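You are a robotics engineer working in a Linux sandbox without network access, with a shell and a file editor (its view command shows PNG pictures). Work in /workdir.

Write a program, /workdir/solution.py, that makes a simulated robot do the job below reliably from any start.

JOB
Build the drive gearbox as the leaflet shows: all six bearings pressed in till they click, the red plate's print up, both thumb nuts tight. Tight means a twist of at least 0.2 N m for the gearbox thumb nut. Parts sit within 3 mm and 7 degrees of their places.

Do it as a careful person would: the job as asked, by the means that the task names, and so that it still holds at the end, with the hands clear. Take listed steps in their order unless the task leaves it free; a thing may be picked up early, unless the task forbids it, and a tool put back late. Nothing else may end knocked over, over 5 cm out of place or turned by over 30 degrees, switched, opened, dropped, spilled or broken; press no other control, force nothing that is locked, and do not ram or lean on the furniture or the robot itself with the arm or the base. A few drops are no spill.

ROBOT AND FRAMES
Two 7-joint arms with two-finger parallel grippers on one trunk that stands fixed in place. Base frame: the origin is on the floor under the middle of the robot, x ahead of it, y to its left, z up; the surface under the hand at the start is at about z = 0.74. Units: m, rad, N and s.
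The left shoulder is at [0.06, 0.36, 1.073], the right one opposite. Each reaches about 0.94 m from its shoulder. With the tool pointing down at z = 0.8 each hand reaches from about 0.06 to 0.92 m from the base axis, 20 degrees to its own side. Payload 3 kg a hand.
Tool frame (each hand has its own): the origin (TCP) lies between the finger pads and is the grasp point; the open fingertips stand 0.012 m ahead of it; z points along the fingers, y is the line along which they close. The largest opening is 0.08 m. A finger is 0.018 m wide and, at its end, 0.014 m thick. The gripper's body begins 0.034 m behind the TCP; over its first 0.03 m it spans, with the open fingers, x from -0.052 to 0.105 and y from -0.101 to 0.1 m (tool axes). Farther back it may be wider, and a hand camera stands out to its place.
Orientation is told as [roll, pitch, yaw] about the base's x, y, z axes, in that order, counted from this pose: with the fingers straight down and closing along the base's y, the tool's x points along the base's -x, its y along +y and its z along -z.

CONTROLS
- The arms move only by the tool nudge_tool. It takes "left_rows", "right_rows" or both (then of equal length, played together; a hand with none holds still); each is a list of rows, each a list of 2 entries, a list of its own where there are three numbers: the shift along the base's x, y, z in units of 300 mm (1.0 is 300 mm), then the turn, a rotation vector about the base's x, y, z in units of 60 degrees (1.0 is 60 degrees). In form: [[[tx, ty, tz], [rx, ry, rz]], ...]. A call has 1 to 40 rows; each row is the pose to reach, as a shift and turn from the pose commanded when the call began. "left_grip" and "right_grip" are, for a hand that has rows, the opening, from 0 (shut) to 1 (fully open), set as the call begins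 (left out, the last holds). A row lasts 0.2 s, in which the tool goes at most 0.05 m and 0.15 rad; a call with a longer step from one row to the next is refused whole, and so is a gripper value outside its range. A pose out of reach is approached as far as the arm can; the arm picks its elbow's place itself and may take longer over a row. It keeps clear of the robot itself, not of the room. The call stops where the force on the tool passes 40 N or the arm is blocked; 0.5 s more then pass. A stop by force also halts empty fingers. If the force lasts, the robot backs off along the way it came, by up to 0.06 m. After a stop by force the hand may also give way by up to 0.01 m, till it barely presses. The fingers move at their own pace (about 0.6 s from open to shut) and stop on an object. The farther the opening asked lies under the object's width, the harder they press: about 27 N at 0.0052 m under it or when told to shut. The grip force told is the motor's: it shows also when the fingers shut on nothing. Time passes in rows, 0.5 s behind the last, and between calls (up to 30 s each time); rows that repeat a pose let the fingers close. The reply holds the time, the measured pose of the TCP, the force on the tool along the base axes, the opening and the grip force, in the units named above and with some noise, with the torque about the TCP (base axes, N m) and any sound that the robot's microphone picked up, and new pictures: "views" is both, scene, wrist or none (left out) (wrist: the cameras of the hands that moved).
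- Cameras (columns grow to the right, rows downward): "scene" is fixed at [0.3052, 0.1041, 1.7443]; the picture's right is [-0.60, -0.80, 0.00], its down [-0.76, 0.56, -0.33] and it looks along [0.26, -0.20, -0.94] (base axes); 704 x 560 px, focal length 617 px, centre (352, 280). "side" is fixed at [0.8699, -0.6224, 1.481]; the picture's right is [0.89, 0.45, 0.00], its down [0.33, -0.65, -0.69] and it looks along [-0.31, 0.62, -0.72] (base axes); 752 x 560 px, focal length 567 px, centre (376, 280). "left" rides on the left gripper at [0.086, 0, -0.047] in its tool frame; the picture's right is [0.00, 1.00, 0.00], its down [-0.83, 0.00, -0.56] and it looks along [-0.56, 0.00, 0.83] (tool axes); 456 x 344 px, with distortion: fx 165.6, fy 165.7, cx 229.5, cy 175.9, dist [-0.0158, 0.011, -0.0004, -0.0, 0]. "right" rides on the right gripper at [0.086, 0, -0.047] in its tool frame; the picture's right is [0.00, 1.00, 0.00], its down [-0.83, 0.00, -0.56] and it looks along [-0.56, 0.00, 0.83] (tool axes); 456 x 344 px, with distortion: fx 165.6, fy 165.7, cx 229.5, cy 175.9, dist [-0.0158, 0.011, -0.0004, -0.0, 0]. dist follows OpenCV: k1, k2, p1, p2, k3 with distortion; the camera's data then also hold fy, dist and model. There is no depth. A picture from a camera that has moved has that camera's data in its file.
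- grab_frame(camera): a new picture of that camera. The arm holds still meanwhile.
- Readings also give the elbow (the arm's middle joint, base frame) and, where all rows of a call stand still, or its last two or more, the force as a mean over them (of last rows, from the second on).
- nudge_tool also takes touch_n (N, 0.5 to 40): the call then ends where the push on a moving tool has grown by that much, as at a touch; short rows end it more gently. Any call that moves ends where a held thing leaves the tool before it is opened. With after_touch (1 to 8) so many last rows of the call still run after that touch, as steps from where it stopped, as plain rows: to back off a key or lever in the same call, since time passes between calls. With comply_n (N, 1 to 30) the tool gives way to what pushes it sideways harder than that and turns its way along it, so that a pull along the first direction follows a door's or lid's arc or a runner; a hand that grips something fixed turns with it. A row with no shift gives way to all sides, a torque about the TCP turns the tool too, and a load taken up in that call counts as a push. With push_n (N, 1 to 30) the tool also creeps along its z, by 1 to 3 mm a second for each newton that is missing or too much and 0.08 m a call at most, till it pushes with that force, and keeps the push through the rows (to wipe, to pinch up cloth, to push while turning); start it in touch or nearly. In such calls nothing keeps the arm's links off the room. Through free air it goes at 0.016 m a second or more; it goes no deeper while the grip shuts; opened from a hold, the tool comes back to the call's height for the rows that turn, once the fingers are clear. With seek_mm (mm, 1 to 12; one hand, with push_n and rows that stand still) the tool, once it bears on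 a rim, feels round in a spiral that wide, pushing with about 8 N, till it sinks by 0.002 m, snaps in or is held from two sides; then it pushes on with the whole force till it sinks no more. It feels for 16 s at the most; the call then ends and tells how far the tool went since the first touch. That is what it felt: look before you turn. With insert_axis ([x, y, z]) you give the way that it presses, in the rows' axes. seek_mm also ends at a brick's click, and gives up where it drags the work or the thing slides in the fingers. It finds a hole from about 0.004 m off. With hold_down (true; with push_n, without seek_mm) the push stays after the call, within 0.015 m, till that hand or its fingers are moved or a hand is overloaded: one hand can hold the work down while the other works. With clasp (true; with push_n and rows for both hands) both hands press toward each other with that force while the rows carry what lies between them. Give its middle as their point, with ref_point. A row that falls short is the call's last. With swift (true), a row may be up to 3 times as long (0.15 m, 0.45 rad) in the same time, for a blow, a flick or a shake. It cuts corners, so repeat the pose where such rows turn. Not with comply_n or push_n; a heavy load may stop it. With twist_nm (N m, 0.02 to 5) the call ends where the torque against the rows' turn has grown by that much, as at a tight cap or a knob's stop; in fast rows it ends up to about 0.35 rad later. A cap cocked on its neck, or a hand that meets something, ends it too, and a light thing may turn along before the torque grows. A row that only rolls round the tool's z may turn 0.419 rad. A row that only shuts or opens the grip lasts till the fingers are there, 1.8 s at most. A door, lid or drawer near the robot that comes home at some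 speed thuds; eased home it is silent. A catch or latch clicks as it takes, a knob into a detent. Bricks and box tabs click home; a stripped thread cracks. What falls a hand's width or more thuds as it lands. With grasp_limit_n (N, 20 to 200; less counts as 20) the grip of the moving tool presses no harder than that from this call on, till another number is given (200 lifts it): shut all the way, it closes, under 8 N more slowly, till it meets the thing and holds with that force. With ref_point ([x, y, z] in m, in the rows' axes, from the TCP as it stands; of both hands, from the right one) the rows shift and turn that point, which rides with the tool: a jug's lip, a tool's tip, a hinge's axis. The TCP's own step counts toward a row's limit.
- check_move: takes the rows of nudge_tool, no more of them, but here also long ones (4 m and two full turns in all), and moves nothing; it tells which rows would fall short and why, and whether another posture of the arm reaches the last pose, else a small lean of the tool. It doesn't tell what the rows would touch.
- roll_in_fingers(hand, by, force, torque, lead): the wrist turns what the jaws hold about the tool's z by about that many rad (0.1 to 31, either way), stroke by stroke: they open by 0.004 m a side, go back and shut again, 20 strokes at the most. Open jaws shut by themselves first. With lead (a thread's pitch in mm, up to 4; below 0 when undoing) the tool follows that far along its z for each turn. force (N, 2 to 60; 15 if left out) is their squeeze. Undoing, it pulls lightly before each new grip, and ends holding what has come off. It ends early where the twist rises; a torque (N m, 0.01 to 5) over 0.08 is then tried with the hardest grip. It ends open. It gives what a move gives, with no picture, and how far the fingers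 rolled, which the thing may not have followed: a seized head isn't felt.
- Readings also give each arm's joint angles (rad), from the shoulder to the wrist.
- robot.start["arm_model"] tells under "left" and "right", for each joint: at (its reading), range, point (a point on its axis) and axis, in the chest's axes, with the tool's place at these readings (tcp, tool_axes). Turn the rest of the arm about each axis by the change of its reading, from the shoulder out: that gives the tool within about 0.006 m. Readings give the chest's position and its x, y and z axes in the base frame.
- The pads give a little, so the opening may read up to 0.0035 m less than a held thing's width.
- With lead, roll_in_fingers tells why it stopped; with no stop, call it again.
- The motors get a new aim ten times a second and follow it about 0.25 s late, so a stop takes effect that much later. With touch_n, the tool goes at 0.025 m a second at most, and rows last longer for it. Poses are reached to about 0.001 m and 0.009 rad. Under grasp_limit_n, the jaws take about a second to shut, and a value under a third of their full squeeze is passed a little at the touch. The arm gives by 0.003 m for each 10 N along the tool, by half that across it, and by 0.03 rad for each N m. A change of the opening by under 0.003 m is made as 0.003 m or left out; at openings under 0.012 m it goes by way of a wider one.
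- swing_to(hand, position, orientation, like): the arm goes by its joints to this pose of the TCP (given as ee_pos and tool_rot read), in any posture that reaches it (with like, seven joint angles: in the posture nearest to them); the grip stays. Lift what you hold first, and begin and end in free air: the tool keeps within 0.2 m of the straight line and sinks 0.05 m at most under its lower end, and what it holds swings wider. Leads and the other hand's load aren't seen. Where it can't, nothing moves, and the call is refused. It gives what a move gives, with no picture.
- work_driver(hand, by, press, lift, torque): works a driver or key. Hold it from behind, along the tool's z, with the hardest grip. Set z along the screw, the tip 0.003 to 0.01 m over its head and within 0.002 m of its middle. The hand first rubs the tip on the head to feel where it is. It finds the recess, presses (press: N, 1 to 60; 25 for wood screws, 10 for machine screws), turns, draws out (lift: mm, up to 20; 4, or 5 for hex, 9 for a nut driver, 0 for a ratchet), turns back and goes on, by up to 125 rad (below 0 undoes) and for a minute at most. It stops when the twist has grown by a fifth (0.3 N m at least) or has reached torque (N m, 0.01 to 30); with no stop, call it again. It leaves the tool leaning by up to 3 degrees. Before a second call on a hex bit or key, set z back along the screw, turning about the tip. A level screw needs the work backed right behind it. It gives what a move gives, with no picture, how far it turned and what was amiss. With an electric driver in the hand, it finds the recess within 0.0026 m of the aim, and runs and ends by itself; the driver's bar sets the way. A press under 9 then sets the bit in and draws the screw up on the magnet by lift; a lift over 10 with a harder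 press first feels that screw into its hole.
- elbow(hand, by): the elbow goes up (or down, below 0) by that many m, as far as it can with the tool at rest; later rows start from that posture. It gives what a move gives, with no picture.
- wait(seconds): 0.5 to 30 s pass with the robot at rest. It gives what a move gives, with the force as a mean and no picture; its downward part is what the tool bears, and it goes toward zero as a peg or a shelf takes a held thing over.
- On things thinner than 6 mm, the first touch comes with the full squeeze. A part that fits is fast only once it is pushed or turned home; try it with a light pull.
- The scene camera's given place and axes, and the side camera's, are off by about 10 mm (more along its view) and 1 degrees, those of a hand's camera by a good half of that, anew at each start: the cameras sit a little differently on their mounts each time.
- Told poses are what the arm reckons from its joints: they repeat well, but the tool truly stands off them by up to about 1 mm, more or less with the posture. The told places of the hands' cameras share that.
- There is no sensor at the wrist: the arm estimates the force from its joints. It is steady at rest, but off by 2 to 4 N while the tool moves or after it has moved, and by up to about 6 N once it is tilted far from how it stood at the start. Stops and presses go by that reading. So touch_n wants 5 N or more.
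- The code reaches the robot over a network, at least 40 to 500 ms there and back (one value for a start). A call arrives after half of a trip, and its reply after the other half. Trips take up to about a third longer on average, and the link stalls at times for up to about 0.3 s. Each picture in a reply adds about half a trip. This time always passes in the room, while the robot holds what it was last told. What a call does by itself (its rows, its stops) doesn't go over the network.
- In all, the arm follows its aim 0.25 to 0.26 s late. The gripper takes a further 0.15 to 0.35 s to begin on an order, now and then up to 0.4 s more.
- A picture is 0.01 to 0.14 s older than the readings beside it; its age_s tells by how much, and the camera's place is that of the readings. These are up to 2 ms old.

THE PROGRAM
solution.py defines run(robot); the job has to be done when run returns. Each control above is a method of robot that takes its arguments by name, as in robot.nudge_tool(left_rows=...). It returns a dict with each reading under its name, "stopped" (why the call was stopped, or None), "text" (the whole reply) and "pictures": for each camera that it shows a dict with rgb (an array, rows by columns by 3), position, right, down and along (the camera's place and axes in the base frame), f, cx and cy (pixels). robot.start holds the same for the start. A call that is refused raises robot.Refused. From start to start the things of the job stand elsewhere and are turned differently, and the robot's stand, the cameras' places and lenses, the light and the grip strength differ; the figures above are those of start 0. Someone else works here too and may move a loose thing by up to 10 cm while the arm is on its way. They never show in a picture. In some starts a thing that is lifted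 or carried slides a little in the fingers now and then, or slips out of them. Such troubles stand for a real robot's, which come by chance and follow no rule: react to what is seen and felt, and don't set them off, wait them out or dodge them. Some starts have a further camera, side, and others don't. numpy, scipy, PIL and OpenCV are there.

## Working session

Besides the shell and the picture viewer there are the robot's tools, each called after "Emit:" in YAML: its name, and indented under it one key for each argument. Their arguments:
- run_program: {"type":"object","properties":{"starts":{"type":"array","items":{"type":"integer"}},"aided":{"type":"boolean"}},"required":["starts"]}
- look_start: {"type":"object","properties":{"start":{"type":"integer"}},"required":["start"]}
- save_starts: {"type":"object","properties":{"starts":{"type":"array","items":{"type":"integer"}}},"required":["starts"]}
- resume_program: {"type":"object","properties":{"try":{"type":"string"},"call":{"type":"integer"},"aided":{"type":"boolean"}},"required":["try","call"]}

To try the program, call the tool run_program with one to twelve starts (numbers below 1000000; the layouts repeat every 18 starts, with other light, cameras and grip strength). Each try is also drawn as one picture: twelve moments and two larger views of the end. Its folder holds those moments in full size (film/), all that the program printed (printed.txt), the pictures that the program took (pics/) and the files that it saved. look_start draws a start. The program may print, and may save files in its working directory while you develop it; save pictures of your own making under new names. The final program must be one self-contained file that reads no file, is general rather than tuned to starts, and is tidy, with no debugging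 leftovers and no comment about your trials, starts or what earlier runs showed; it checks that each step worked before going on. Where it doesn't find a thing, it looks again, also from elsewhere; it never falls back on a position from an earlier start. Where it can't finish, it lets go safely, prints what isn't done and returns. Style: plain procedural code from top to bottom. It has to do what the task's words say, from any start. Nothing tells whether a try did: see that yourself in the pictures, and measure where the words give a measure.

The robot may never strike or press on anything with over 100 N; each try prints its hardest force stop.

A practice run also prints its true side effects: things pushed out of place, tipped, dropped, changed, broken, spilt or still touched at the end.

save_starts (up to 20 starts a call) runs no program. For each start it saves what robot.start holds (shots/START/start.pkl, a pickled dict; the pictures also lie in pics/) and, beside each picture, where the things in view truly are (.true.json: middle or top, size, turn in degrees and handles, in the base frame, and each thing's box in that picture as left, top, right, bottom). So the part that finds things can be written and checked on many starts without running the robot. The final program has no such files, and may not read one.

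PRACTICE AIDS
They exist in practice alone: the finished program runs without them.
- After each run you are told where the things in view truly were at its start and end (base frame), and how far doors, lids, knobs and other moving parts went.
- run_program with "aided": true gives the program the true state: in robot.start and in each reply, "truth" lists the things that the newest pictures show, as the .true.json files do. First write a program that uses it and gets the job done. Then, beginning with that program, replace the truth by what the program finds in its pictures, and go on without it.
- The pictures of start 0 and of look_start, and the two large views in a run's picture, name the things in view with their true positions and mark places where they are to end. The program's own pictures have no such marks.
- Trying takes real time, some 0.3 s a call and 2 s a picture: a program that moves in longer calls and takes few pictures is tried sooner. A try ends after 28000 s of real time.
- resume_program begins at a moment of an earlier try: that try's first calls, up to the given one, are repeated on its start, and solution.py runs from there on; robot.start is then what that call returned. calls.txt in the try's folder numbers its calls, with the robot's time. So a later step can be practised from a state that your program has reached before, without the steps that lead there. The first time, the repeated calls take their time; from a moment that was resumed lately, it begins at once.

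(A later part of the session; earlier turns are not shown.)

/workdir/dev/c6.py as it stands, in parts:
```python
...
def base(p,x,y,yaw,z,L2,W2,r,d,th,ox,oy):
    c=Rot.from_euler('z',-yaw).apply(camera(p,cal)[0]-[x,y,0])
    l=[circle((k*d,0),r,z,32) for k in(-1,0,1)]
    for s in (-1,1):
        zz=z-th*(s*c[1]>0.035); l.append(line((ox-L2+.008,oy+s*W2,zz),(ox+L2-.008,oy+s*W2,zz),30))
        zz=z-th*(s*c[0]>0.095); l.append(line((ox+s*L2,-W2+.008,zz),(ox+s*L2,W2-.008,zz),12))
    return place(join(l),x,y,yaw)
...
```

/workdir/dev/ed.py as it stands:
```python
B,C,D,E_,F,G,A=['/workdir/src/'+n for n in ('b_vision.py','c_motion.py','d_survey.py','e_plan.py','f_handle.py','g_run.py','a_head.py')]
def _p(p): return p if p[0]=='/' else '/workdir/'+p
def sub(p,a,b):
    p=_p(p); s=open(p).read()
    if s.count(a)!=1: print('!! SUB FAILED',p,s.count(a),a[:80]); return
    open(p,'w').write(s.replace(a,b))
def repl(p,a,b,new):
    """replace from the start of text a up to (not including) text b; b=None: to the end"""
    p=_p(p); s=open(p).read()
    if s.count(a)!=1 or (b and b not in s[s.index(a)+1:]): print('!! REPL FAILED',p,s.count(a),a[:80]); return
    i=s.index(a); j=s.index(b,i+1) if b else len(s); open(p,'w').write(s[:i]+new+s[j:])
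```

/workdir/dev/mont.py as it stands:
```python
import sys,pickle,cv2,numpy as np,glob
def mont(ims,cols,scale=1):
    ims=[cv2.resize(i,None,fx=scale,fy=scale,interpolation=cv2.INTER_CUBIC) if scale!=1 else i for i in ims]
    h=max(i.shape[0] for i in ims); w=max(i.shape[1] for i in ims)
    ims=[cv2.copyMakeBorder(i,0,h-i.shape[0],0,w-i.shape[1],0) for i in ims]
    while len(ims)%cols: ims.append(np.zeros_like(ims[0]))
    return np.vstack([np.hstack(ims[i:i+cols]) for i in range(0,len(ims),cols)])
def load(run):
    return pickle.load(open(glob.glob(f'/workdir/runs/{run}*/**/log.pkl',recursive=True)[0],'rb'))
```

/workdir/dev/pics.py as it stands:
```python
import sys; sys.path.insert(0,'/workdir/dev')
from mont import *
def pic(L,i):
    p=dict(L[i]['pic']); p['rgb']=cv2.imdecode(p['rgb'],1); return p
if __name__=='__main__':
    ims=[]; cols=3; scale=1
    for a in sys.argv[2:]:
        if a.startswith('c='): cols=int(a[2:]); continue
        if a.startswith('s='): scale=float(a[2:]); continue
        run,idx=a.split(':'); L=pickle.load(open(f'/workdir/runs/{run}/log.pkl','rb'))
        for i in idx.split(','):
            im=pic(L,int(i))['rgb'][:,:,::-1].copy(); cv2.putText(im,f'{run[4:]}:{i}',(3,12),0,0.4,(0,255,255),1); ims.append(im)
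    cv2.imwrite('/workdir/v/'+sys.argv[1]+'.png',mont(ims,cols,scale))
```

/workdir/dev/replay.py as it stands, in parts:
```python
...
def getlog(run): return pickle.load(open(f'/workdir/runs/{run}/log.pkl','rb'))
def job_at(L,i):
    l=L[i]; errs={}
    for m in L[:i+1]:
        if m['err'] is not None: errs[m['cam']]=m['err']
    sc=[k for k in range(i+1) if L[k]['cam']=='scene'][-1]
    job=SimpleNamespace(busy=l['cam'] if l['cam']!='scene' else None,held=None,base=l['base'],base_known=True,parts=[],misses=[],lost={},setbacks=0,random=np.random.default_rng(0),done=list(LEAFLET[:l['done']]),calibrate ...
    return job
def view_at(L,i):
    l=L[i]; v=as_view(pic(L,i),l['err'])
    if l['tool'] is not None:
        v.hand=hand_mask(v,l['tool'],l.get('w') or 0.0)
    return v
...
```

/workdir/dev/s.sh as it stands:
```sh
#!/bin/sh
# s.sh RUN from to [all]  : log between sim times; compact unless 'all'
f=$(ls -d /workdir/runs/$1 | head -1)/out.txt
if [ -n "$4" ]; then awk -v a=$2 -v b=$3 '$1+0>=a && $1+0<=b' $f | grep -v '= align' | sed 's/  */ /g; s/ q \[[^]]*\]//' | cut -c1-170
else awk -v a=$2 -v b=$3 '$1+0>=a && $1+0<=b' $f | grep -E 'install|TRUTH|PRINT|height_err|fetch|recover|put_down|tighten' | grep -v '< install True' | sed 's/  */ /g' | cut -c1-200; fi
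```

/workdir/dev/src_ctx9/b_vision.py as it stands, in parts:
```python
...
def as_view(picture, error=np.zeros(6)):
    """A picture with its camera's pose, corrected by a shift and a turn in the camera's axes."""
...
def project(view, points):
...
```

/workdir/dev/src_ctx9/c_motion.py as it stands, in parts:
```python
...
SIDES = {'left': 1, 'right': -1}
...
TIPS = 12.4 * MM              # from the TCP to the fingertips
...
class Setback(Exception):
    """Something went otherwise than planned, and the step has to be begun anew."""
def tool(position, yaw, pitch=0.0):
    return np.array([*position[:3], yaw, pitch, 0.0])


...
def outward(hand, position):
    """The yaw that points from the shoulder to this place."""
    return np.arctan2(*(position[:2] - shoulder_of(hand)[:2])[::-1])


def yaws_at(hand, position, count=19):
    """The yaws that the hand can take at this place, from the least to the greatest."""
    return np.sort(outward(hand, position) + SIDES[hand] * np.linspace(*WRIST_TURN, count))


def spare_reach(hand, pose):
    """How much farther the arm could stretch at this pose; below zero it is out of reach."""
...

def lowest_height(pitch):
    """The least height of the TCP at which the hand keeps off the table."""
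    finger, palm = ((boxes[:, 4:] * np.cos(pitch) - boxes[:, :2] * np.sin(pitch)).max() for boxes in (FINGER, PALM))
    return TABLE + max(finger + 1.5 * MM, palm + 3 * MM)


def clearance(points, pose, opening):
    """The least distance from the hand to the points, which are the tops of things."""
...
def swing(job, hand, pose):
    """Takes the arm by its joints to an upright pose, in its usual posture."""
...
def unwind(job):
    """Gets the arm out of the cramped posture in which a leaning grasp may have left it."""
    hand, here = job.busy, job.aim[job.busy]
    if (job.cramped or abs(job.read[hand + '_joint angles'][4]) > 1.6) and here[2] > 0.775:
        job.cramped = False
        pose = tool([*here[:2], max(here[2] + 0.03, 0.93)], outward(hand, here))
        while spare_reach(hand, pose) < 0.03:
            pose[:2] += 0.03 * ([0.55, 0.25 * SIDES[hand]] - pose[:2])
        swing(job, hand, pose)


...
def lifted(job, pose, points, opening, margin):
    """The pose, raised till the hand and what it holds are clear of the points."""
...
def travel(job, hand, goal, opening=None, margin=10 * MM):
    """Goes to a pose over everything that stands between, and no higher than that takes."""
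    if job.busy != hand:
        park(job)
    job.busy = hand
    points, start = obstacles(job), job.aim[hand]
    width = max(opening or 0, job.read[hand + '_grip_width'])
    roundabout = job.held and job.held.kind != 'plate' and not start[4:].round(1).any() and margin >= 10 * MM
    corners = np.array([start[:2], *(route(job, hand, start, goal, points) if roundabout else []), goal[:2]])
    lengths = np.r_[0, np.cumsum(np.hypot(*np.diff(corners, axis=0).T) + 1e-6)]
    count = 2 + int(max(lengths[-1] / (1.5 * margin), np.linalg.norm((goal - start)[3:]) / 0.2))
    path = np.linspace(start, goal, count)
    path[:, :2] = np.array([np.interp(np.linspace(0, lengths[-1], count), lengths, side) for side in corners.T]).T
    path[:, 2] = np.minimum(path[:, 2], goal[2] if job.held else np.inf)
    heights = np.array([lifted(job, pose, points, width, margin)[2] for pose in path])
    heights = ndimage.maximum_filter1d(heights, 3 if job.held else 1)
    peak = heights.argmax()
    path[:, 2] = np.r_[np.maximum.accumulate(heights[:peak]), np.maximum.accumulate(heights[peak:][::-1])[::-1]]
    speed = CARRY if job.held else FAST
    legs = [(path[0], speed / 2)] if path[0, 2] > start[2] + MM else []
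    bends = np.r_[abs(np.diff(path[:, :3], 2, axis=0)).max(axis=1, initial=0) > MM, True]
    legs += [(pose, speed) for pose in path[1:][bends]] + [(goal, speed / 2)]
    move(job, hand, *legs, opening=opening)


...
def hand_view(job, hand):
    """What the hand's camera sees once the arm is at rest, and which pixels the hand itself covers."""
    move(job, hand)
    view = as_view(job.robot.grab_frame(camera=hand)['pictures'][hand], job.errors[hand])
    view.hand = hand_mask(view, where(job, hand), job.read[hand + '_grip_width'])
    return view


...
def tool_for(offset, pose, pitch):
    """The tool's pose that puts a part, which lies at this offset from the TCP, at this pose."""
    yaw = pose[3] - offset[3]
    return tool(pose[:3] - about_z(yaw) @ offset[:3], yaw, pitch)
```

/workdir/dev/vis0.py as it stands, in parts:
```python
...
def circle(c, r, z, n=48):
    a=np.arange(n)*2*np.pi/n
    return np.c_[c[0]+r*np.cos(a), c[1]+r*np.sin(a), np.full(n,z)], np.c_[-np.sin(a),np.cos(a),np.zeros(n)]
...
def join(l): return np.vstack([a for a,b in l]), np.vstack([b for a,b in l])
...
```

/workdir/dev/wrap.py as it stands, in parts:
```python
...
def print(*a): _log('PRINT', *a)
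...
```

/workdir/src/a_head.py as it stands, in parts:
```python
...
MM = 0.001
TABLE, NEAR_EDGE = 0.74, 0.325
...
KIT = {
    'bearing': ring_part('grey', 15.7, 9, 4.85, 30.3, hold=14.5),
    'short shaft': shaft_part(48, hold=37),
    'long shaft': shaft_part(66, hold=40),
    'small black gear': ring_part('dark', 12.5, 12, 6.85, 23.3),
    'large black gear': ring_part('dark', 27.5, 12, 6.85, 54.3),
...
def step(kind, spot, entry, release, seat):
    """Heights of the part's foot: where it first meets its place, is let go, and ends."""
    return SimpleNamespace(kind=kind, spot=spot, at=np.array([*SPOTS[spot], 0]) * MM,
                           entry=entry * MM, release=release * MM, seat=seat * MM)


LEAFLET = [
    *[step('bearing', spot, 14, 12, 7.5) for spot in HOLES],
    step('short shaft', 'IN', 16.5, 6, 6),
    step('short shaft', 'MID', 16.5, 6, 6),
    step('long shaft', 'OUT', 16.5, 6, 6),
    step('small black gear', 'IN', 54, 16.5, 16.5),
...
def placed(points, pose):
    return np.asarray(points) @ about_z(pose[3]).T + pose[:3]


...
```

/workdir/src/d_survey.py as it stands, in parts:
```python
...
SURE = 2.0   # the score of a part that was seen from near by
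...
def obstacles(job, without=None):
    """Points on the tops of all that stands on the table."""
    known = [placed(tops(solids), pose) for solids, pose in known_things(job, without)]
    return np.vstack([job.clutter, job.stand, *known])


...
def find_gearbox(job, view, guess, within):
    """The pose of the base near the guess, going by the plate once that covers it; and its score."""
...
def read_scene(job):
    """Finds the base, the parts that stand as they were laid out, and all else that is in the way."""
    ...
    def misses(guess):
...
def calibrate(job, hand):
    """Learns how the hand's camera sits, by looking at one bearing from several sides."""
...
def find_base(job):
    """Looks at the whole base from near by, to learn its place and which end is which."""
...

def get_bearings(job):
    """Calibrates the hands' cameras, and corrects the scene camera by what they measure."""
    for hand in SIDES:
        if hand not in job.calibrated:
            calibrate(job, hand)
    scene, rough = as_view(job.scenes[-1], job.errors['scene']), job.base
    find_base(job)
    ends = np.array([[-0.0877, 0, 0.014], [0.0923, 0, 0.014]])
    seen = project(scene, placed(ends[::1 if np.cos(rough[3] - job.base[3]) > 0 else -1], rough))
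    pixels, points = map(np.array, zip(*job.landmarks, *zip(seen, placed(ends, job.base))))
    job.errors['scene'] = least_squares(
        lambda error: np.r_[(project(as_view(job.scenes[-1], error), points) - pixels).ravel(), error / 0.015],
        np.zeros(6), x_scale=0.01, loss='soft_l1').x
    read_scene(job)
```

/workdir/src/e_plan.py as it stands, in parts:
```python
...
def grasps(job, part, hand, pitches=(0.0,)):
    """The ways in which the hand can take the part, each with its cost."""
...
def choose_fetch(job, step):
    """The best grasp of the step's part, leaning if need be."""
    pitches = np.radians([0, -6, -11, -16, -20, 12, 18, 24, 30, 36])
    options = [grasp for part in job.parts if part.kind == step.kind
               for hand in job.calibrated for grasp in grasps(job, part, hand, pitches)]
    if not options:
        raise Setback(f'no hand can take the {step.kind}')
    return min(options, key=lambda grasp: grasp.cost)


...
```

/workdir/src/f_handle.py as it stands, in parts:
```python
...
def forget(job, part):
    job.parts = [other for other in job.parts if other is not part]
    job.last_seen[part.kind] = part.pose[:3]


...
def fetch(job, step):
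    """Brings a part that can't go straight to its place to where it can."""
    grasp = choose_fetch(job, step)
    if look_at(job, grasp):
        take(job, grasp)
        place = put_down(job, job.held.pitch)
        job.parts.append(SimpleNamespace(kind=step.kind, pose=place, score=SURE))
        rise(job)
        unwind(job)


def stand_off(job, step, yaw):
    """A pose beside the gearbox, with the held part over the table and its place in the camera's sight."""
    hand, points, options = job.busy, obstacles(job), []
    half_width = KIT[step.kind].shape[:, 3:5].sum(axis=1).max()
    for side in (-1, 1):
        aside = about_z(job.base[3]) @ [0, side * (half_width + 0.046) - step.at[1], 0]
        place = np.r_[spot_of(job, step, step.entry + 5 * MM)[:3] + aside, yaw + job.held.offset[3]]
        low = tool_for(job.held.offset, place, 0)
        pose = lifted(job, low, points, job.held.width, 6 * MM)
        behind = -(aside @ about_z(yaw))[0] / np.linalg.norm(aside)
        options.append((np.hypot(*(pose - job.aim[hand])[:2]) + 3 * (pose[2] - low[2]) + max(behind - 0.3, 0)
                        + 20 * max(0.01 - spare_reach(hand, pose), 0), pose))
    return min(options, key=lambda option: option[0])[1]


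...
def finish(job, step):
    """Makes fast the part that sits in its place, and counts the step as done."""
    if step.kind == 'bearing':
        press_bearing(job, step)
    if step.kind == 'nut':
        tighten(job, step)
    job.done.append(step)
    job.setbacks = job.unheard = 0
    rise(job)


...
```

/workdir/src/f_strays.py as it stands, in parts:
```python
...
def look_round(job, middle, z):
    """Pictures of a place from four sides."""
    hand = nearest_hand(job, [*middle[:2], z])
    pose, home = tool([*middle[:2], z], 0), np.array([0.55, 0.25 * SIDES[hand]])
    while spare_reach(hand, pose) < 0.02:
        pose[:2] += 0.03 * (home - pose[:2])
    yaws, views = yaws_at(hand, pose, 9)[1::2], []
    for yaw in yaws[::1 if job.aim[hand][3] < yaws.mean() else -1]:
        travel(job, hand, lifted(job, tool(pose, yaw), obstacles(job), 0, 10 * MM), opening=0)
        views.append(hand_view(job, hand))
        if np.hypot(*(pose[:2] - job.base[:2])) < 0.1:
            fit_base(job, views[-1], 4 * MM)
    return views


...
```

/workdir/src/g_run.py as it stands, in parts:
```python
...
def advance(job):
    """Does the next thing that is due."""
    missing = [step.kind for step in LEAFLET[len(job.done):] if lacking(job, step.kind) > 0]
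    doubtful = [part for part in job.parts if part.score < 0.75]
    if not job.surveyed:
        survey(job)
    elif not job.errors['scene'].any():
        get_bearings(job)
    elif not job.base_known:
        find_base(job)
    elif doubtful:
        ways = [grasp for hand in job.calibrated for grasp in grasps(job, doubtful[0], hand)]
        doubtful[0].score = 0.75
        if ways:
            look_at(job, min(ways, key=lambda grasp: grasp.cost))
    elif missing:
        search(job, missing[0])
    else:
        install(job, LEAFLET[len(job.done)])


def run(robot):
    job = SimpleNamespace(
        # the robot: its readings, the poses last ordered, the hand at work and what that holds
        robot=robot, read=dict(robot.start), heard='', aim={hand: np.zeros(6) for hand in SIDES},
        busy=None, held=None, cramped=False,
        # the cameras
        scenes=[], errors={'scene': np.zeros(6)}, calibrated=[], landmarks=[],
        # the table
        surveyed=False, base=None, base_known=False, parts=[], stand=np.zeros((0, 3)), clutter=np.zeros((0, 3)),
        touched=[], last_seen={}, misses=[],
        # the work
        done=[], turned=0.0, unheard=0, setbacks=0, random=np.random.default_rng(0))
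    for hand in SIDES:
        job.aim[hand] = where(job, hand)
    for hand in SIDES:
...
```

```bash
cd /workdir; dev/s.sh 030_start233 0 40 all | cut -c1-260 | head -30; python dev/pics.py a 030_start233:1,3,5 >/dev/null
```

```text
 0.0 > swing left [ 300. 530. 1000. 0. 0. 0.]
 0.0 . l 0 [299.7 530.1 999.5] [-5. -2. -2.] F [-0.4 -1.2 1.4] T-0.03 w79.9 g0 
 2.4 > swing right [ 300. -530. 1000. 0. 0. 0.]
 2.4 . r 0 [ 299.4 -530. 999.9] [ 0. 0. -3.] F [ 0.2 0.6 -1.2] T0.01 w79.9 g0 
 5.0 > survey
 5.0 # picture 0 scene call 3
 5.0 > read_scene
 5.0 = find_slab base (0.55 -0.04 0.74) 0.33 () -> ([ 544.7 42.5 740. -1579.5] 0.9522)
 5.0 = find_slab plate (0.62 -0.04 0.754) 0.3 -> ([ 737.8 70.4 754. -1566.1] 0.9477)
 5.0 base [ 544.7 42.5 740. -1579.5] | plate 738 70 0.95; spacer 408 103 1.00; spacer 749 -137 1.00; bearing 537 185 1.00; bearing 668 -166 1.00; bearing 708 -87 0.99; be
 5.0 > get_bearings
 5.0 > calibrate left
 5.0 . l 10 [537.1 184.7 920.1] [ 7. 2. 251.] F [ 0. -0.4 0.3] T0.06 w59.8 g0 
 17.8 . l 1 [536.9 185.1 920.1] [ 7. 0. 251.] F [-0.1 -0.2 0.3] T0.06 w59.8 g0 
 18.6 # picture 1 left call 6
 18.6 = find_part bearing [536.6 185. 740. ] 0.03 -> ([551.7 170.6 740. 0. ] 0.3074)
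 18.6 PRINT Step 1: no bearing where the scene camera saw one.
 18.6 > recover
 18.6 . l 1 [537. 185.1 920.1] [ 7. 0. 251.] F [-0.1 -0.2 0.2] T0.06 w59.8 g0 
 19.6 > survey
 19.6 . l 3 [537.1 184.8 980.2] [ 7. 0. 250.] F [ 1.7 -1.1 1.1] T0.05 w59.8 g0 
 20.7 > swing left [ 300. 530. 1000. 0. 0. 0.]
 20.7 . l 0 [ 299.9 529.4 1000.6] [ 2. -4. 4.] F [2. 0.1 0.7] T-0.08 w59.8 g0 
 23.5 # picture 2 scene call 10
 23.5 > read_scene
 23.5 = find_slab base (0.55 -0.04 0.74) 0.33 () -> ([ 544.7 42.6 740. -1580.5] 0.9529)
 23.5 = find_slab plate (0.62 -0.04 0.754) 0.3 -> ([ 737.8 70.4 754. -1566.1] 0.9471)
 23.5 base [ 544.7 42.6 740. -1580.5] | plate 738 70 0.95; spacer 408 103 1.00; spacer 749 -137 1.00; bearing 332 70 1.00; bearing 668 -166 1.00; bearing 708 -87 0.99; be
 23.5 > get_bearings
 23.5 > calibrate left
```

View /workdir/v/a.png

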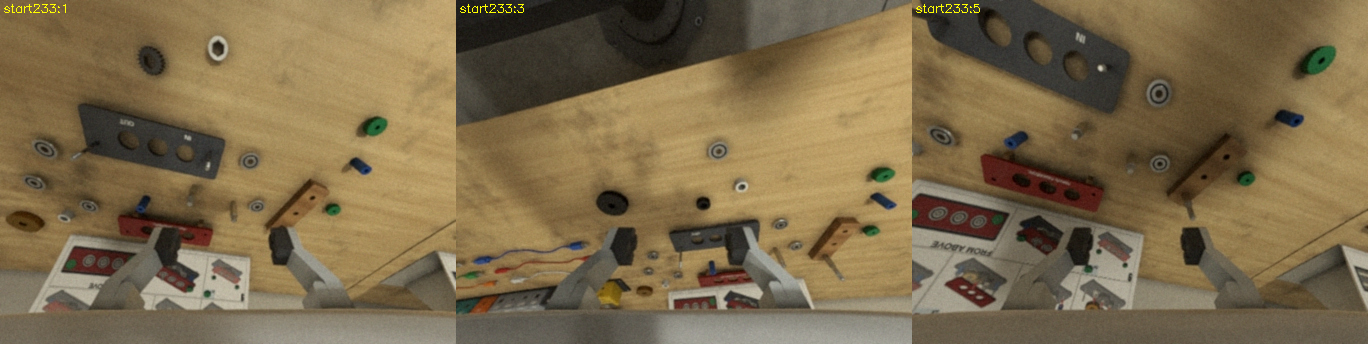

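```bash
cd /workdir; grep -h "errors" runs/02[5-8]*/out.txt runs/030*/out.txt | grep -o "'scene': array([^)]*)" | grep -v "0., 0., 0." | sort -u | sed 's/.*\[//; s/\].*//' | awk -F, '{printf "%s|", $0} END{print ""}' | tr -s ' ' | cut -c1-1500; grep "base \[" runs/030_start229/out.txt | tail -1 | cut -c1-800; dev/s.sh 030_start229 295 304 all | cut -c1-200 | head -12; cat > dev/t43.py <<'E'
# scene picture with the clutter map: t43.py RUN picture-index
import sys; sys.path.insert(0,'/workdir/dev')
from replay import *
run,i=sys.argv[1],int(sys.argv[2]); L=getlog(run); job=job_at(L,i); job.done=[]; job.last_seen={}
job.errors['scene']=[l['err'] for l in L if l['cam']=='scene'][-1] if len(sys.argv)<4 else np.array(eval(sys.argv[3]))/1000
read_scene(job)
v=as_view(job.scenes[-1],job.errors['scene']); im=cv2.resize(v.picture['rgb'][...,::-1],None,fx=1.6,fy=1.6)
for p,q in zip(project(v,job.clutter*[1,1,0]+[0,0,TABLE]),job.clutter):
    h=q[2]-TABLE; cv2.circle(im,tuple((p*1.6).round().astype(int).tolist()),1,(255,0,0) if h<0.005 else (0,255,0) if h<0.016 else (0,255,255) if h<0.035 else (0,0,255),-1)
cv2.imwrite('/workdir/v/a.png',im)
E
grep errors runs/030_start229/out.txt | tail -1 | cut -c1-300
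```

```text
 0.2, 4.6, -10.1, -1.9, 0.6, 15.3| 4.2, -6.2, -10.5, 1.7, 1.7, -8.4| 4.4, -3.1, -10.6, 10.3, 9. , 0.8| 5.9, 6.1, 0.8, -13.1, 3.8, -10.3| 6.3, -1.6, 2.9, -0.1, 6. , -17.8| 6.7, -10.8, 0.3, 9.2, 11.1, 20.7| 9. , 3.7, 1.2, -3.7, 9.1, -10.7| -0.8, -10.8, 17.7, 14.4, -5.4, -11.9| -4.8, -5.9, 4.4, 8.2, -6.4, -15.9| -5.4, 5. , -17.1, -5.8, -7.2, 5.8| -8. , 4.8, -6. , -5.7, -9.7, -14.5| 1.1, 3.3, 14.8, -3.7, 2.3, -7.3| 1.3, -2.4, 1.8, 3.7, 0.1, 15.2| 1.4, 1.1, -9. , -4.2, 1.5, 12.3| 1.6, 3.2, 0.9, -0.1, 4.6, 1.6| 3.7, -0.9, 6.3, 1.8, 5.7, -4.6| 4.3, -3.4, 1.5, 4.2, 5.4, 18.2| 4.7, 8.1, -0.6, -9.4, 11.1, 0.2| 4.7, 9.2, 2.1, -5.8, 4.7, 7.9| 9.3, 6.7, 3.5, -3. , 4.6, -9.9| 9.8, 3.2, 12.9, -2.1, 3.3, 1.6|-0. , 7.9, -2.5, -7.6, -3.7, -9.3|-0.5, -3.8, 9.1, 3.3, 2.6, -8. |-1.3, 0.3, -4.9, -1.7, -1.8, 1.4|-1.3, 7.9, -7.8, -7.6, -1.7, -7.5|-1.8, 0.6, 8.5, -0. , -0.6, 5.6|-2.5, 8.6, -0. , -6.3, -3.7, 2.4|-3.8, 7.3, -0.7, -5.7, -3.3, 4. |-4.8, -1.5, 25.8, 1.3, 1.5, 0. |-5.8, -6.7, -6.7, 14.1, 2.4, 9.6|-5.9, -1.9, 8.2, 1.2, -5.6, -2.2|-6.2, -2.1, -8.3, -2.8, -0.8, 2. |-8.7, 3.3, -1.5, -2.5, -8.1, -4.7|
 100.7    base [502.3  40.8 738.8 648.6] | plate 777 77 0.93; spacer 525 -265 1.00; bearing 555 351 1.00; spacer 637 -51 1.00; bearing 800 312 1.00; bearing 687 7 0.99; nut 763 234 0.99; nut 674 101 0.99; large bronze gear 654 -205 0.98; bearing 783 -138 0.98; bearing 475 314 0.97; bearing 675 -108 0.96; large black gear 529 -189 0.93; small bronze gear 737 -222 0.92; small black gear 704 -266 0.92; standoff 600 -105 0.84; short shaft 896 -204 0.83; standoff 456 240 0.83; short shaft 697 261 0.78; long shaft 665 198 0.72
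 295.3 < enter True
 295.3 > slide_home short shaft@IN
 295.3 . l 5 {'touch_n': 7} [468.3 15.1 782.9] [ -2. 4. -2232.] F [1.9 1.6 0.8] T-0.01 w11.8 g34 ['stopped in row 5 (']
 297.5 < slide_home True
 297.5 > let_go
 297.5 . l 4 [468.3 14.1 782.8] [ -2. 4. -2232.] F [1.6 1.5 0.8] T0.00 w20.9 g0 
 299.6 . l 4 [468.2 15.3 812.3] [ -2. 4. -2232.] F [ 0.4 1.2 -0.5] T-0.10 w20.9 g0 
 301.4 > finish short shaft@IN
 301.4 . l 2 [468.4 14.7 839.5] [ -2. 3. -2230.] F [0.1 0.3 0.6] T-0.08 w20.9 g0 
 302.8 DONE 4 short shaft@IN []
 302.8 > install short shaft@MID
 302.8 = choose short shaft@MID -> None
 100.7  errors {'scene': array([ -0.8, -10.8,  17.7,  14.4,  -5.4, -11.9]), 'left': array([-0.3,  0.8, -8. ,  1.8, -1.5, -1.2]), 'right': array([ 1.9,  3.7,  2.1,  3.7, -1.5,  8.3])}
```

```bash
cd /workdir; dev/s.sh 030_start235 440 470 all | cut -c1-260 | tail -12; echo ...; dev/s.sh 030_start235 552 585 all | cut -c1-330 | head -24
```

```text
 454.7 . r 3 [743.1 -77.3 753.9] [ 0. -4. -2756.] F [0.6 0.3 0. ] T0.03 w29.1 g0 
 456.1 . r 2 [743.2 -77.3 754. ] [ 0. -2. -2756.] F [0.6 0.3 0.1] T0.01 w20.0 g28 
 457.9 offset [ -0. 0. -14. -3527.2] 0.02
 457.9 . r 38 [741. 71.7 830.5] [ 0. -2. -410.] F [-0.9 0. -1.1] T-0.08 w20.0 g28 ['right hand out of reach, approached as far as the arm can: row 37 (row 37: the arm is 
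 466.4 PRINT Step 9: the arm fell short.
 466.4 > recover
 466.4 > swing right [714. 26.3 930. 565. 0. 0. ]
 466.4 . r 0 [713.8 26.5 930.1] [ 2. -2. 560.] F [ 0.3 0.6 -1.1] T-0.02 w20.0 g27 
 468.8 > put_down 0
 468.8 . r 1 [713.8 26.6 930.2] [ 2. -2. 560.] F [ 0.4 0.7 -1. ] T-0.02 w20.0 g28 
 469.8 = free_place 0 -> [660. -60. 765.9 463.6 0. 0. ]
 469.8 . r 10 [660.5 -60.5 788.2] [ -7. 5. 471.] F [-0.4 -0.3 0.3] T-0.05 w20.0 g28 
...
 553.1 . r 7 {'touch_n': 7} [690.5 77. 783.4] [ 0. 2. -518.] F [ 1.1 -0.7 0.6] T-0.16 w20.3 g28 
 555.4 < slide_home True
 555.4 > let_go
 555.4 . r 4 [690.5 77. 783.4] [ 0. 2. -518.] F [ 0.5 -0.5 0.5] T-0.16 w29.1 g0 
 557.2 . r 3 [690.2 76.6 801.2] [ 0. 2. -518.] F [-0.6 -0.3 -2.3] T-0.20 w29.1 g0 
 558.6 . r 4 [690.7 76.9 858.3] [ 0. 2. -518.] F [-0.3 0.6 -2.3] T-0.10 w29.1 g0 
 560.2 . r 1 [690.5 77.2 858.7] [ 0. 2. -518.] F [-0.2 0.6 -1.5] T-0.09 w29.1 g0 
 561.3 # picture 44 right call 301
 561.3 = is_seated spacer@OUT -> True
 561.3 > finish spacer@OUT
 561.3 . r 1 [690.5 77.2 858.7] [ 0. 2. -518.] F [-0.2 0.5 -1.4] T-0.08 w29.1 g0 
 562.9 DONE 9 spacer@OUT []
 562.9 > install spacer@IN
 562.9 = choose spacer@IN -> None
 562.9 > fetch spacer@IN
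 562.9 = choose_fetch spacer@IN -> spacer/right[ 898.3 -136.1 756.8 2925.4 628.3 0. ] c14.7
 562.9 > look_at spacer/right[ 898.3 -136.1 756.8 2925.4 628.3 0. ] c14.7
 562.9 . r 27 [734.2 31.3 852.7] [ 5. 138. 222.] F [ 1.1 0.3 -1.6] T0.03 w29.1 g0 ['right hand out of ']
 565.2 PRINT Step 10: the arm fell short.
 565.2 > recover
 565.2 > swing right [723.3 14.7 930. 525.9 0. 0. ]
 565.2 . r 0 [723.2 14.3 929.8] [ 0. -2. 524.] F [ 0. 0.3 -0.6] T-0.13 w29.1 g0 
 567.4 . r 1 [723.2 14.8 929.9] [ -2. -2. 524.] F [ 0.5 0.1 -0.8] T-0.10 w29.1 g0 
 568.4 > install spacer@IN
```

```bash
cd /workdir; cat > /tmp/e4.py <<'E'
exec(open('/workdir/dev/ed.py').read())
S='/workdir/src/f_strays.py'
sub(C,'''def lowest_height(pitch):''','''def within_reach(hand, pose, spare):
    """The pose, drawn in toward the middle of the arm's range till so much reach is to spare."""
    pose = pose.copy()
    for _ in range(200):
        if spare_reach(hand, pose) >= spare:
            break
        pose[:2] += 0.01 * ([0.55, 0.25 * SIDES[hand]] - pose[:2])
    return pose


def lowest_height(pitch):''')
sub(C,'''        pose = tool([*here[:2], max(here[2] + 0.03, 0.93)], outward(hand, here))
        while spare_reach(hand, pose) < 0.03:
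            pose[:2] += 0.03 * ([0.55, 0.25 * SIDES[hand]] - pose[:2])
        swing(job, hand, pose)
''','''        swing(job, hand, within_reach(hand, tool([*here[:2], max(here[2] + 0.03, 0.93)], outward(hand, here)), 0.03))
''')
sub(C,'''    heights = np.array([lifted(job, pose, points, width, margin)[2] for pose in path])
''','''    spare = min(0.01, spare_reach(hand, start), spare_reach(hand, goal)) - 3 * MM
    path[1:-1] = np.reshape([within_reach(hand, pose, spare) for pose in path[1:-1]], (-1, 6))
    heights = np.array([lifted(job, pose, points, width, margin)[2] for pose in path])
''')
sub(S,'''    pose, home = tool([*middle[:2], z], 0), np.array([0.55, 0.25 * SIDES[hand]])
    while spare_reach(hand, pose) < 0.02:
        pose[:2] += 0.03 * (home - pose[:2])
''','''    pose = within_reach(hand, tool([*middle[:2], z], 0), 0.02)
''')
sub(F,"+ 20 * max(0.01 - spare_reach(hand, pose), 0), pose))","+ 150 * max(0.008 - spare_reach(hand, pose), 0), pose))")
sub(F,'''    job.last_seen[part.kind] = part.pose[:3]
''','''    if part.score == SURE:
        job.last_seen[part.kind] = part.pose[:3]
''')
sub(F,'''    job.setbacks = job.unheard = 0
''','''    job.last_seen.pop(step.kind, None)
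    job.setbacks = job.unheard = 0
''')
sub(E_,'''    if not options:
        raise Setback(f'no hand can take the {step.kind}')
    return min(options, key=lambda grasp: grasp.cost)
''','''    return min(options, key=lambda grasp: grasp.cost, default=None)
''')
sub(E_,'''"""The best grasp of the step's part, leaning if need be."""''','''"""The best grasp of the step's part, leaning if need be, or None."""''')
sub(F,'''    grasp = choose_fetch(job, step)
''','''    grasp = choose_fetch(job, step)
    if not grasp:   # it may be some other thing that only looks like the part
        for part in [part for part in job.parts if part.kind == step.kind]:
            forget(job, part)
            job.misses.append(part)
        raise Setback(f'no hand can take the {step.kind}')
''')
repl(D,"def get_bearings(job):",None,'''def correct_scene(job, rough, measured):
    """Corrects the scene camera by the landmarks and by the base, which it showed at the rough pose."""
    ends = np.array([[-0.0877, 0, 0.014], [0.0923, 0, 0.014]])
    seen = project(as_view(job.scenes[-1], job.errors['scene']),
                   placed(ends[::1 if np.cos(rough[3] - measured[3]) > 0 else -1], rough))
    pixels, points = map(np.array, zip(*job.landmarks, *zip(seen, placed(ends, measured))))
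    job.errors['scene'] = least_squares(
        lambda error: np.r_[(project(as_view(job.scenes[-1], error), points) - pixels).ravel(), error / 0.015],
        np.zeros(6), x_scale=0.01, loss='soft_l1', f_scale=2).x
    read_scene(job)


def get_bearings(job):
    """Calibrates the hands' cameras, and corrects the scene camera by what they measure."""
    if not job.calibrated:   # a first look from high up takes out most of the scene camera's error
        travel(job, 'left', within_reach('left', tool([*job.base[:2], 0.95], outward('left', job.base)), 0.02))
        pose, score = find_gearbox(job, hand_view(job, 'left'), job.base, 0.1)
        if score > 0.5:
            correct_scene(job, job.base, pose)
    for hand in SIDES:
        if hand not in job.calibrated:
            calibrate(job, hand)
    rough = job.base
    find_base(job)
    correct_scene(job, rough, job.base)
    job.oriented = True
''')
sub(G,"elif not job.errors['scene'].any():","elif not job.oriented:")
sub(G,"scenes=[], errors={'scene': np.zeros(6)}, calibrated=[], landmarks=[],","""scenes=[], errors={camera: np.zeros(6) for camera in ('scene', *SIDES)}, calibrated=[], landmarks=[],
        oriented=False,""")
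E
python /tmp/e4.py; dev/s.sh 030_start237 268 300 all | cut -c1-170
```

```text
 268.6 . r 2 [445.1 148.4 754.2] [ 4. 0. 1193.] F [ 1.8 -0.2 2.9] T-0.06 w30.6 g34 
 270.2 offset [ -0.3 0. -14.2 -1193. ] 0.0306
 270.2 . r 21 [ 651.8 -124. 779.7] [ 2. 0. -1043.] F [0.8 1.6 1.6] T-0.08 w30.6 g34 
 275.4 > aim_at bearing@OUT
 275.4 . r 1 [ 651.6 -123.7 779.8] [ 2. 0. -1042.] F [0.9 1.7 1.6] T-0.07 w30.6 g34 
 276.5 # picture 32 right call 153
 276.5 < aim_at [ 589.6 -124.7 754. -1569.2]
 276.5 > enter bearing@OUT [ 589.6 -124.7 754. -1569.2] -1.047
 276.5 . r 3 [ 589.6 -124.4 780.5] [ 0. 0. -1042.] F [1.7 1.4 1.1] T-0.05 w30.6 g34 
 278.9 . r 6 {'touch_n': 7} [ 589.7 -124.8 772.5] [ 2. 0. -1042.] F [0.3 0.5 3. ] T0.03 w30.2 g34 
 281.0 . r 2 [ 589.7 -124.6 772.7] [ 2. 0. -1042.] F [0.4 0.4 2.8] T0.04 w30.2 g35 
 282.3 . r 6 {'touch_n': 7} [ 589.8 -125. 769.6] [ 2. 0. -1042.] F [0.8 0. 3.3] T-0.09 w30.2 g34 ['stopped in row 6 (']
 284.4 < enter True
 284.4 > slide_home bearing@OUT
 284.4 . r 3 {'touch_n': 7} [ 589.8 -124.9 769.6] [ 2. 0. -1042.] F [0.5 0.1 2.6] T-0.14 w30.2 g34 ['stopped in row 3 (']
 286.1 . r 5 [ 590.4 -124.7 769.7] [ 0. -5. -1098.] F [ 0.8 -0.3 6.1] T0.01 w30.2 g34 
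 288.0 . r 1 [ 590.2 -124.4 769.7] [ -2. -2. -1047.] F [ 1.3 -0.3 5.4] T-0.04 w30.2 g34 
 289.0 . r 1 {'touch_n': 7} [ 590.2 -124.3 769.7] [ -2. -2. -1047.] F [-1.4 0.3 8.3] T-0.06 w30.2 g34 
 290.1 . r 4 [ 589.9 -124.6 769.7] [ -2. -7. -1094.] F [-0.8 -0.6 4.6] T0.03 w30.2 g34 
 291.7 . r 1 [ 590.2 -124.6 769.7] [ 0. -2. -1045.] F [1.2 0.2 5.3] T0.00 w30.2 g34 
 292.8 . r 1 {'touch_n': 7} [ 590.2 -124.5 769.7] [ 0. -3. -1045.] F [ 1. -0.9 8.2] T0.01 w30.2 g34 
 294.0 . r 4 [ 590.4 -124.9 769.7] [ -2. 0. -1093.] F [ 0.9 -0.4 5.2] T-0.09 w30.2 g34 
 295.6 . r 1 [ 590. -124.3 769.6] [ -2. -4. -1045.] F [ 0.6 -0.5 4.9] T-0.25 w30.2 g34 
 296.7 . r 1 {'touch_n': 7} [ 590.1 -124.3 769.6] [ -3. -4. -1045.] F [-1.3 -0.3 7.5] T-0.27 w30.2 g34 
 297.8 < slide_home False
 297.8 PRINT Step 3: the bearing does not slide home at OUT.
 297.8 > recover
 297.8 > put_down 0
 297.8 . r 3 [ 589.6 -124.5 787.5] [ -2. -2. -1044.] F [-0.4 0.2 -2.2] T-0.09 w30.2 g34 
 299.4 = free_place 0 -> [ 460. -160. 761.4 -1136.4 0. 0. ]
 299.4 . r 8 [ 460.1 -159.7 783.1] [ 0. 0. -1133.] F [2.1 0.4 1.9] T-0.21 w30.2 g34 
```

```bash
cd /workdir; sed -i "s/loss='soft_l1', f_scale=2)/loss='soft_l1')/" src/d_survey.py; cat > dev/t44.py <<'E'
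import sys,time; sys.path.insert(0,'/workdir/dev')
from replay import *
L=getlog('030_start233'); job=job_at(L,1); job.errors={c:np.zeros(6) for c in ('scene','left','right')}; job.base_known=False; job.landmarks=[]; job.last_seen={}
read_scene(job); print(job.base*1000)
t=time.time(); pose,score=find_gearbox(job,view_at(L,1),job.base,0.1); print(pose*1000,score,time.time()-t)
correct_scene(job,job.base,pose); print(job.errors['scene']*1000, job.base*1000)
print('; '.join('%s %.0f %.0f %.2f'%(p.kind,*p.pose[:2]*1000,p.score) for p in job.parts))
print(np.reshape([],(-1,6)).shape)
# the far spacer of layout 1
import replay
L=getlog('030_start235'); job=job_at(L,44); job.parts=[SimpleNamespace(kind=k,pose=p,score=1) for k,p in L[44]['parts']]; job.base_known=True; job.last_seen={}; parts=job.parts; job.done=[]; job.errors['scene']=[l['err'] for l in L if l['cam']=='scene'][-1]
read_scene(job); job.parts=parts; job.done=LEAFLET[:9]
job.aim['right']=np.array([.6905,.0772,.8587,-.518,0,0]); job.read={'right_grip_width':0.029}
for g in sorted([g for p in parts if p.kind=='spacer' for g in grasps(job,p,'right',np.radians([0,-6,-11,-16,-20,12,18,24,30,36]))],key=lambda g:g.cost)[:6]: print(g.pose*1000,'%.1f'%g.cost, '%.3f'%spare_reach('right',g.pose))
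def mv(job,hand,*legs,**k):
    for p,s in legs: print(p[:5]*1000,'%.0f'%(1000*spare_reach(hand,p)))
replay.move=mv
travel(job,'right',np.array([.8983,-.1361,.83,2.925,.628,0]),0.03)
E
python dev/t44.py
```

```text
[  544.7    42.3   740.  -1579.5]
[ 569.9   91.9  740.  1543.9] 0.9138539433479309 0.48430371284484863
[  4.6  17.2  -7.7 -26.4   7.3  11.1] [  569.8    95.7   740.  -1589.8]
plate 762 121 0.96; spacer 434 159 1.00; spacer 771 -84 1.00; bearing 563 239 1.00; bearing 359 127 1.00; bearing 656 283 1.00; bearing 616 -70 0.99; bearing 690 -110 0.99; nut 628 434 0.99; bearing 730 -34 0.99; large bronze gear 809 -167 0.98; nut 467 394 0.96; small bronze gear 522 -124 0.96; large black gear 424 -84 0.95; short shaft 638 159 0.92; small black gear 467 89 0.92; standoff 526 412 0.91; standoff 691 72 0.85; short shaft 661 238 0.73; long shaft 691 348 0.66
(0, 6)
[ 898.3 -136.1  756.8 2925.4  628.3    0. ] 14.7 0.001
[721.7  45.2 854.4  -1.6  94.2] 7
[724.9  23.3 853.  170.6 125.6] 8
[727.6   2.7 851.5 342.7 157. ] 7
[729.8 -16.7 850.1 514.9 188.4] 7
[731.6 -35.  848.7 687.  219.8] 8
[734.7 -50.2 847.2 859.2 251.2] 8
[ 739.5  -62.8  845.8 1031.3  282.6] 8
[ 745.9  -73.2  844.3 1203.5  314. ] 9
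[ 754.2  -81.7  842.9 1375.6  345.4] 10
[ 780.   -92.6  840.  1719.9  408.2] 10
[ 798.4  -95.5  838.6 1892.1  439.6] 7
[ 815.3 -100.3  837.2 2064.2  471. ] 9
[ 835.9 -104.1  835.7 2236.4  502.4] 8
[ 874.2 -116.1  832.9 2580.7  565.2] 9
[ 887.9 -125.4  831.4 2752.8  596.6] 12
[ 898.3 -136.1  830.  2925.   628. ] 16
[ 898.3 -136.1  830.  2925.   628. ] 16
```

```bash
cd /workdir; cat > dev/t45.py <<'E'
import sys,time; sys.path.insert(0,'/workdir/dev')
from replay import *
L=getlog('030_start235'); job=job_at(L,44); parts=[SimpleNamespace(kind=k,pose=p,score=1) for k,p in L[44]['parts']]; job.base_known=True; job.last_seen={}; job.done=[]; job.errors['scene']=np.array(eval(sys.argv[1]))/1000
read_scene(job); job.parts=parts; job.done=LEAFLET[:9]
part=[p for p in parts if p.kind=='spacer'][0]; part.pose[0]=0.903; kit=KIT['spacer']; hand='right'; points=obstacles(job,part)
yaws=yaws_at(hand,part.pose); print('     ',*['%7.2f'%y for y in yaws[::2]])
for deg in (-35,-30,-25,-20,-16,-11,0,18,24,30,36,42,48):
    pitch=np.radians(deg); rise_=max(kit.hold-12*MM*abs(np.sin(pitch)),lowest_height(pitch)-part.pose[2]); row=[]
    for yaw in yaws[::2]:
        pose=tool_for(np.array([-7.5*MM*np.sin(pitch),0,-rise_,-yaw]),part.pose,pitch)
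        above=points[points[:,2]>max(part.pose[2],pose[2]-TIPS-4*MM)]
        row.append('%3.0f/%3.0f'%(1000*spare_reach(hand,pose),1000*clearance(above,pose,kit.width+0.01)))
    print(deg,'%.0f'%(rise_*1000),*row)
v=as_view(job.scenes[-1],job.errors['scene']); im=cv2.resize(v.picture['rgb'][...,::-1],None,fx=1.6,fy=1.6)
for p,q in zip(project(v,job.clutter*[1,1,0]+[0,0,TABLE]),job.clutter):
    h=q[2]-TABLE; cv2.circle(im,tuple((p*1.6).round().astype(int).tolist()),1,(255,0,0) if h<0.005 else (0,255,0) if h<0.016 else (0,255,255) if h<0.035 else (0,0,255),-1)
cv2.imwrite('/workdir/v/a.png',im)
E
python dev/t45.py "$(grep errors runs/030_start235/out.txt | tail -1 | grep -o "'scene': array([^)]*)" | sed 's/.*(//; s/)//')"
```

```text
        -1.34   -0.81   -0.27    0.26    0.79    1.33    1.86    2.39    2.93    3.46
-35 26 -95/-24 -37/ -7  -1/  1  10/ -6  -1/ -6 -37/-23 -95/  5 -156/-23 -201/-33 -215/-49
-30 17 -92/-27 -42/-11 -10/ -1   0/ -9 -10/ -6 -42/-23 -92/ -3 -145/-26 -184/-26 -196/-38
-25 17 -89/-27 -47/-12 -18/ -3  -9/ -6 -18/ -3 -47/-23 -89/ -3 -133/-28 -165/-20 -175/-23
-20 16 -86/-26 -52/-15 -28/ -3 -20/ -3 -28/ -3 -52/-21 -86/ -7 -122/-30 -147/-16 -155/-23
-16 16 -84/-27 -56/-16 -37/ -4 -30/ -1 -37/ -3 -56/-17 -84/ -9 -113/-28 -133/-13 -140/-23
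-11 15 -82/-27 -63/-17 -49/ -5 -44/  4 -49/ -3 -63/-10 -82/-14 -102/-25 -116/ -9 -120/-23
0 15 -80/-21 -80/-20 -80/ -5 -80/  6 -80/  7 -80/  8 -80/-24 -80/-20 -80/ -5 -80/-19
18 16 -81/ -4 -114/-29 -138/-16 -148/-10 -138/-16 -114/-20 -81/-25 -51/-13 -31/ -4 -25/ -3
24 16 -84/ -3 -127/-27 -159/-22 -172/-22 -159/-25 -127/-29 -84/-25 -44/-10 -18/ -4 -11/ -4
30 17 -86/ -1 -140/-23 -181/-28 -196/-37 -181/-31 -140/-33 -86/-25 -38/ -9  -8/ -3  -0/ -9
36 17 -90/  1 -153/-21 -202/-33 -220/-58 -202/-39 -153/-33 -90/-25 -33/ -8   0/ -3   8/-12
42 17 -95/ -4 -167/-17 -223/-33 -244/-59 -223/-51 -167/-33 -95/-26 -29/ -7   6/ -2  13/-16
48 16 -100/-12 -181/-19 -243/-33 -267/-57 -243/-59 -181/-33 -100/-27 -27/ -6  10/ -1  14/-20
```

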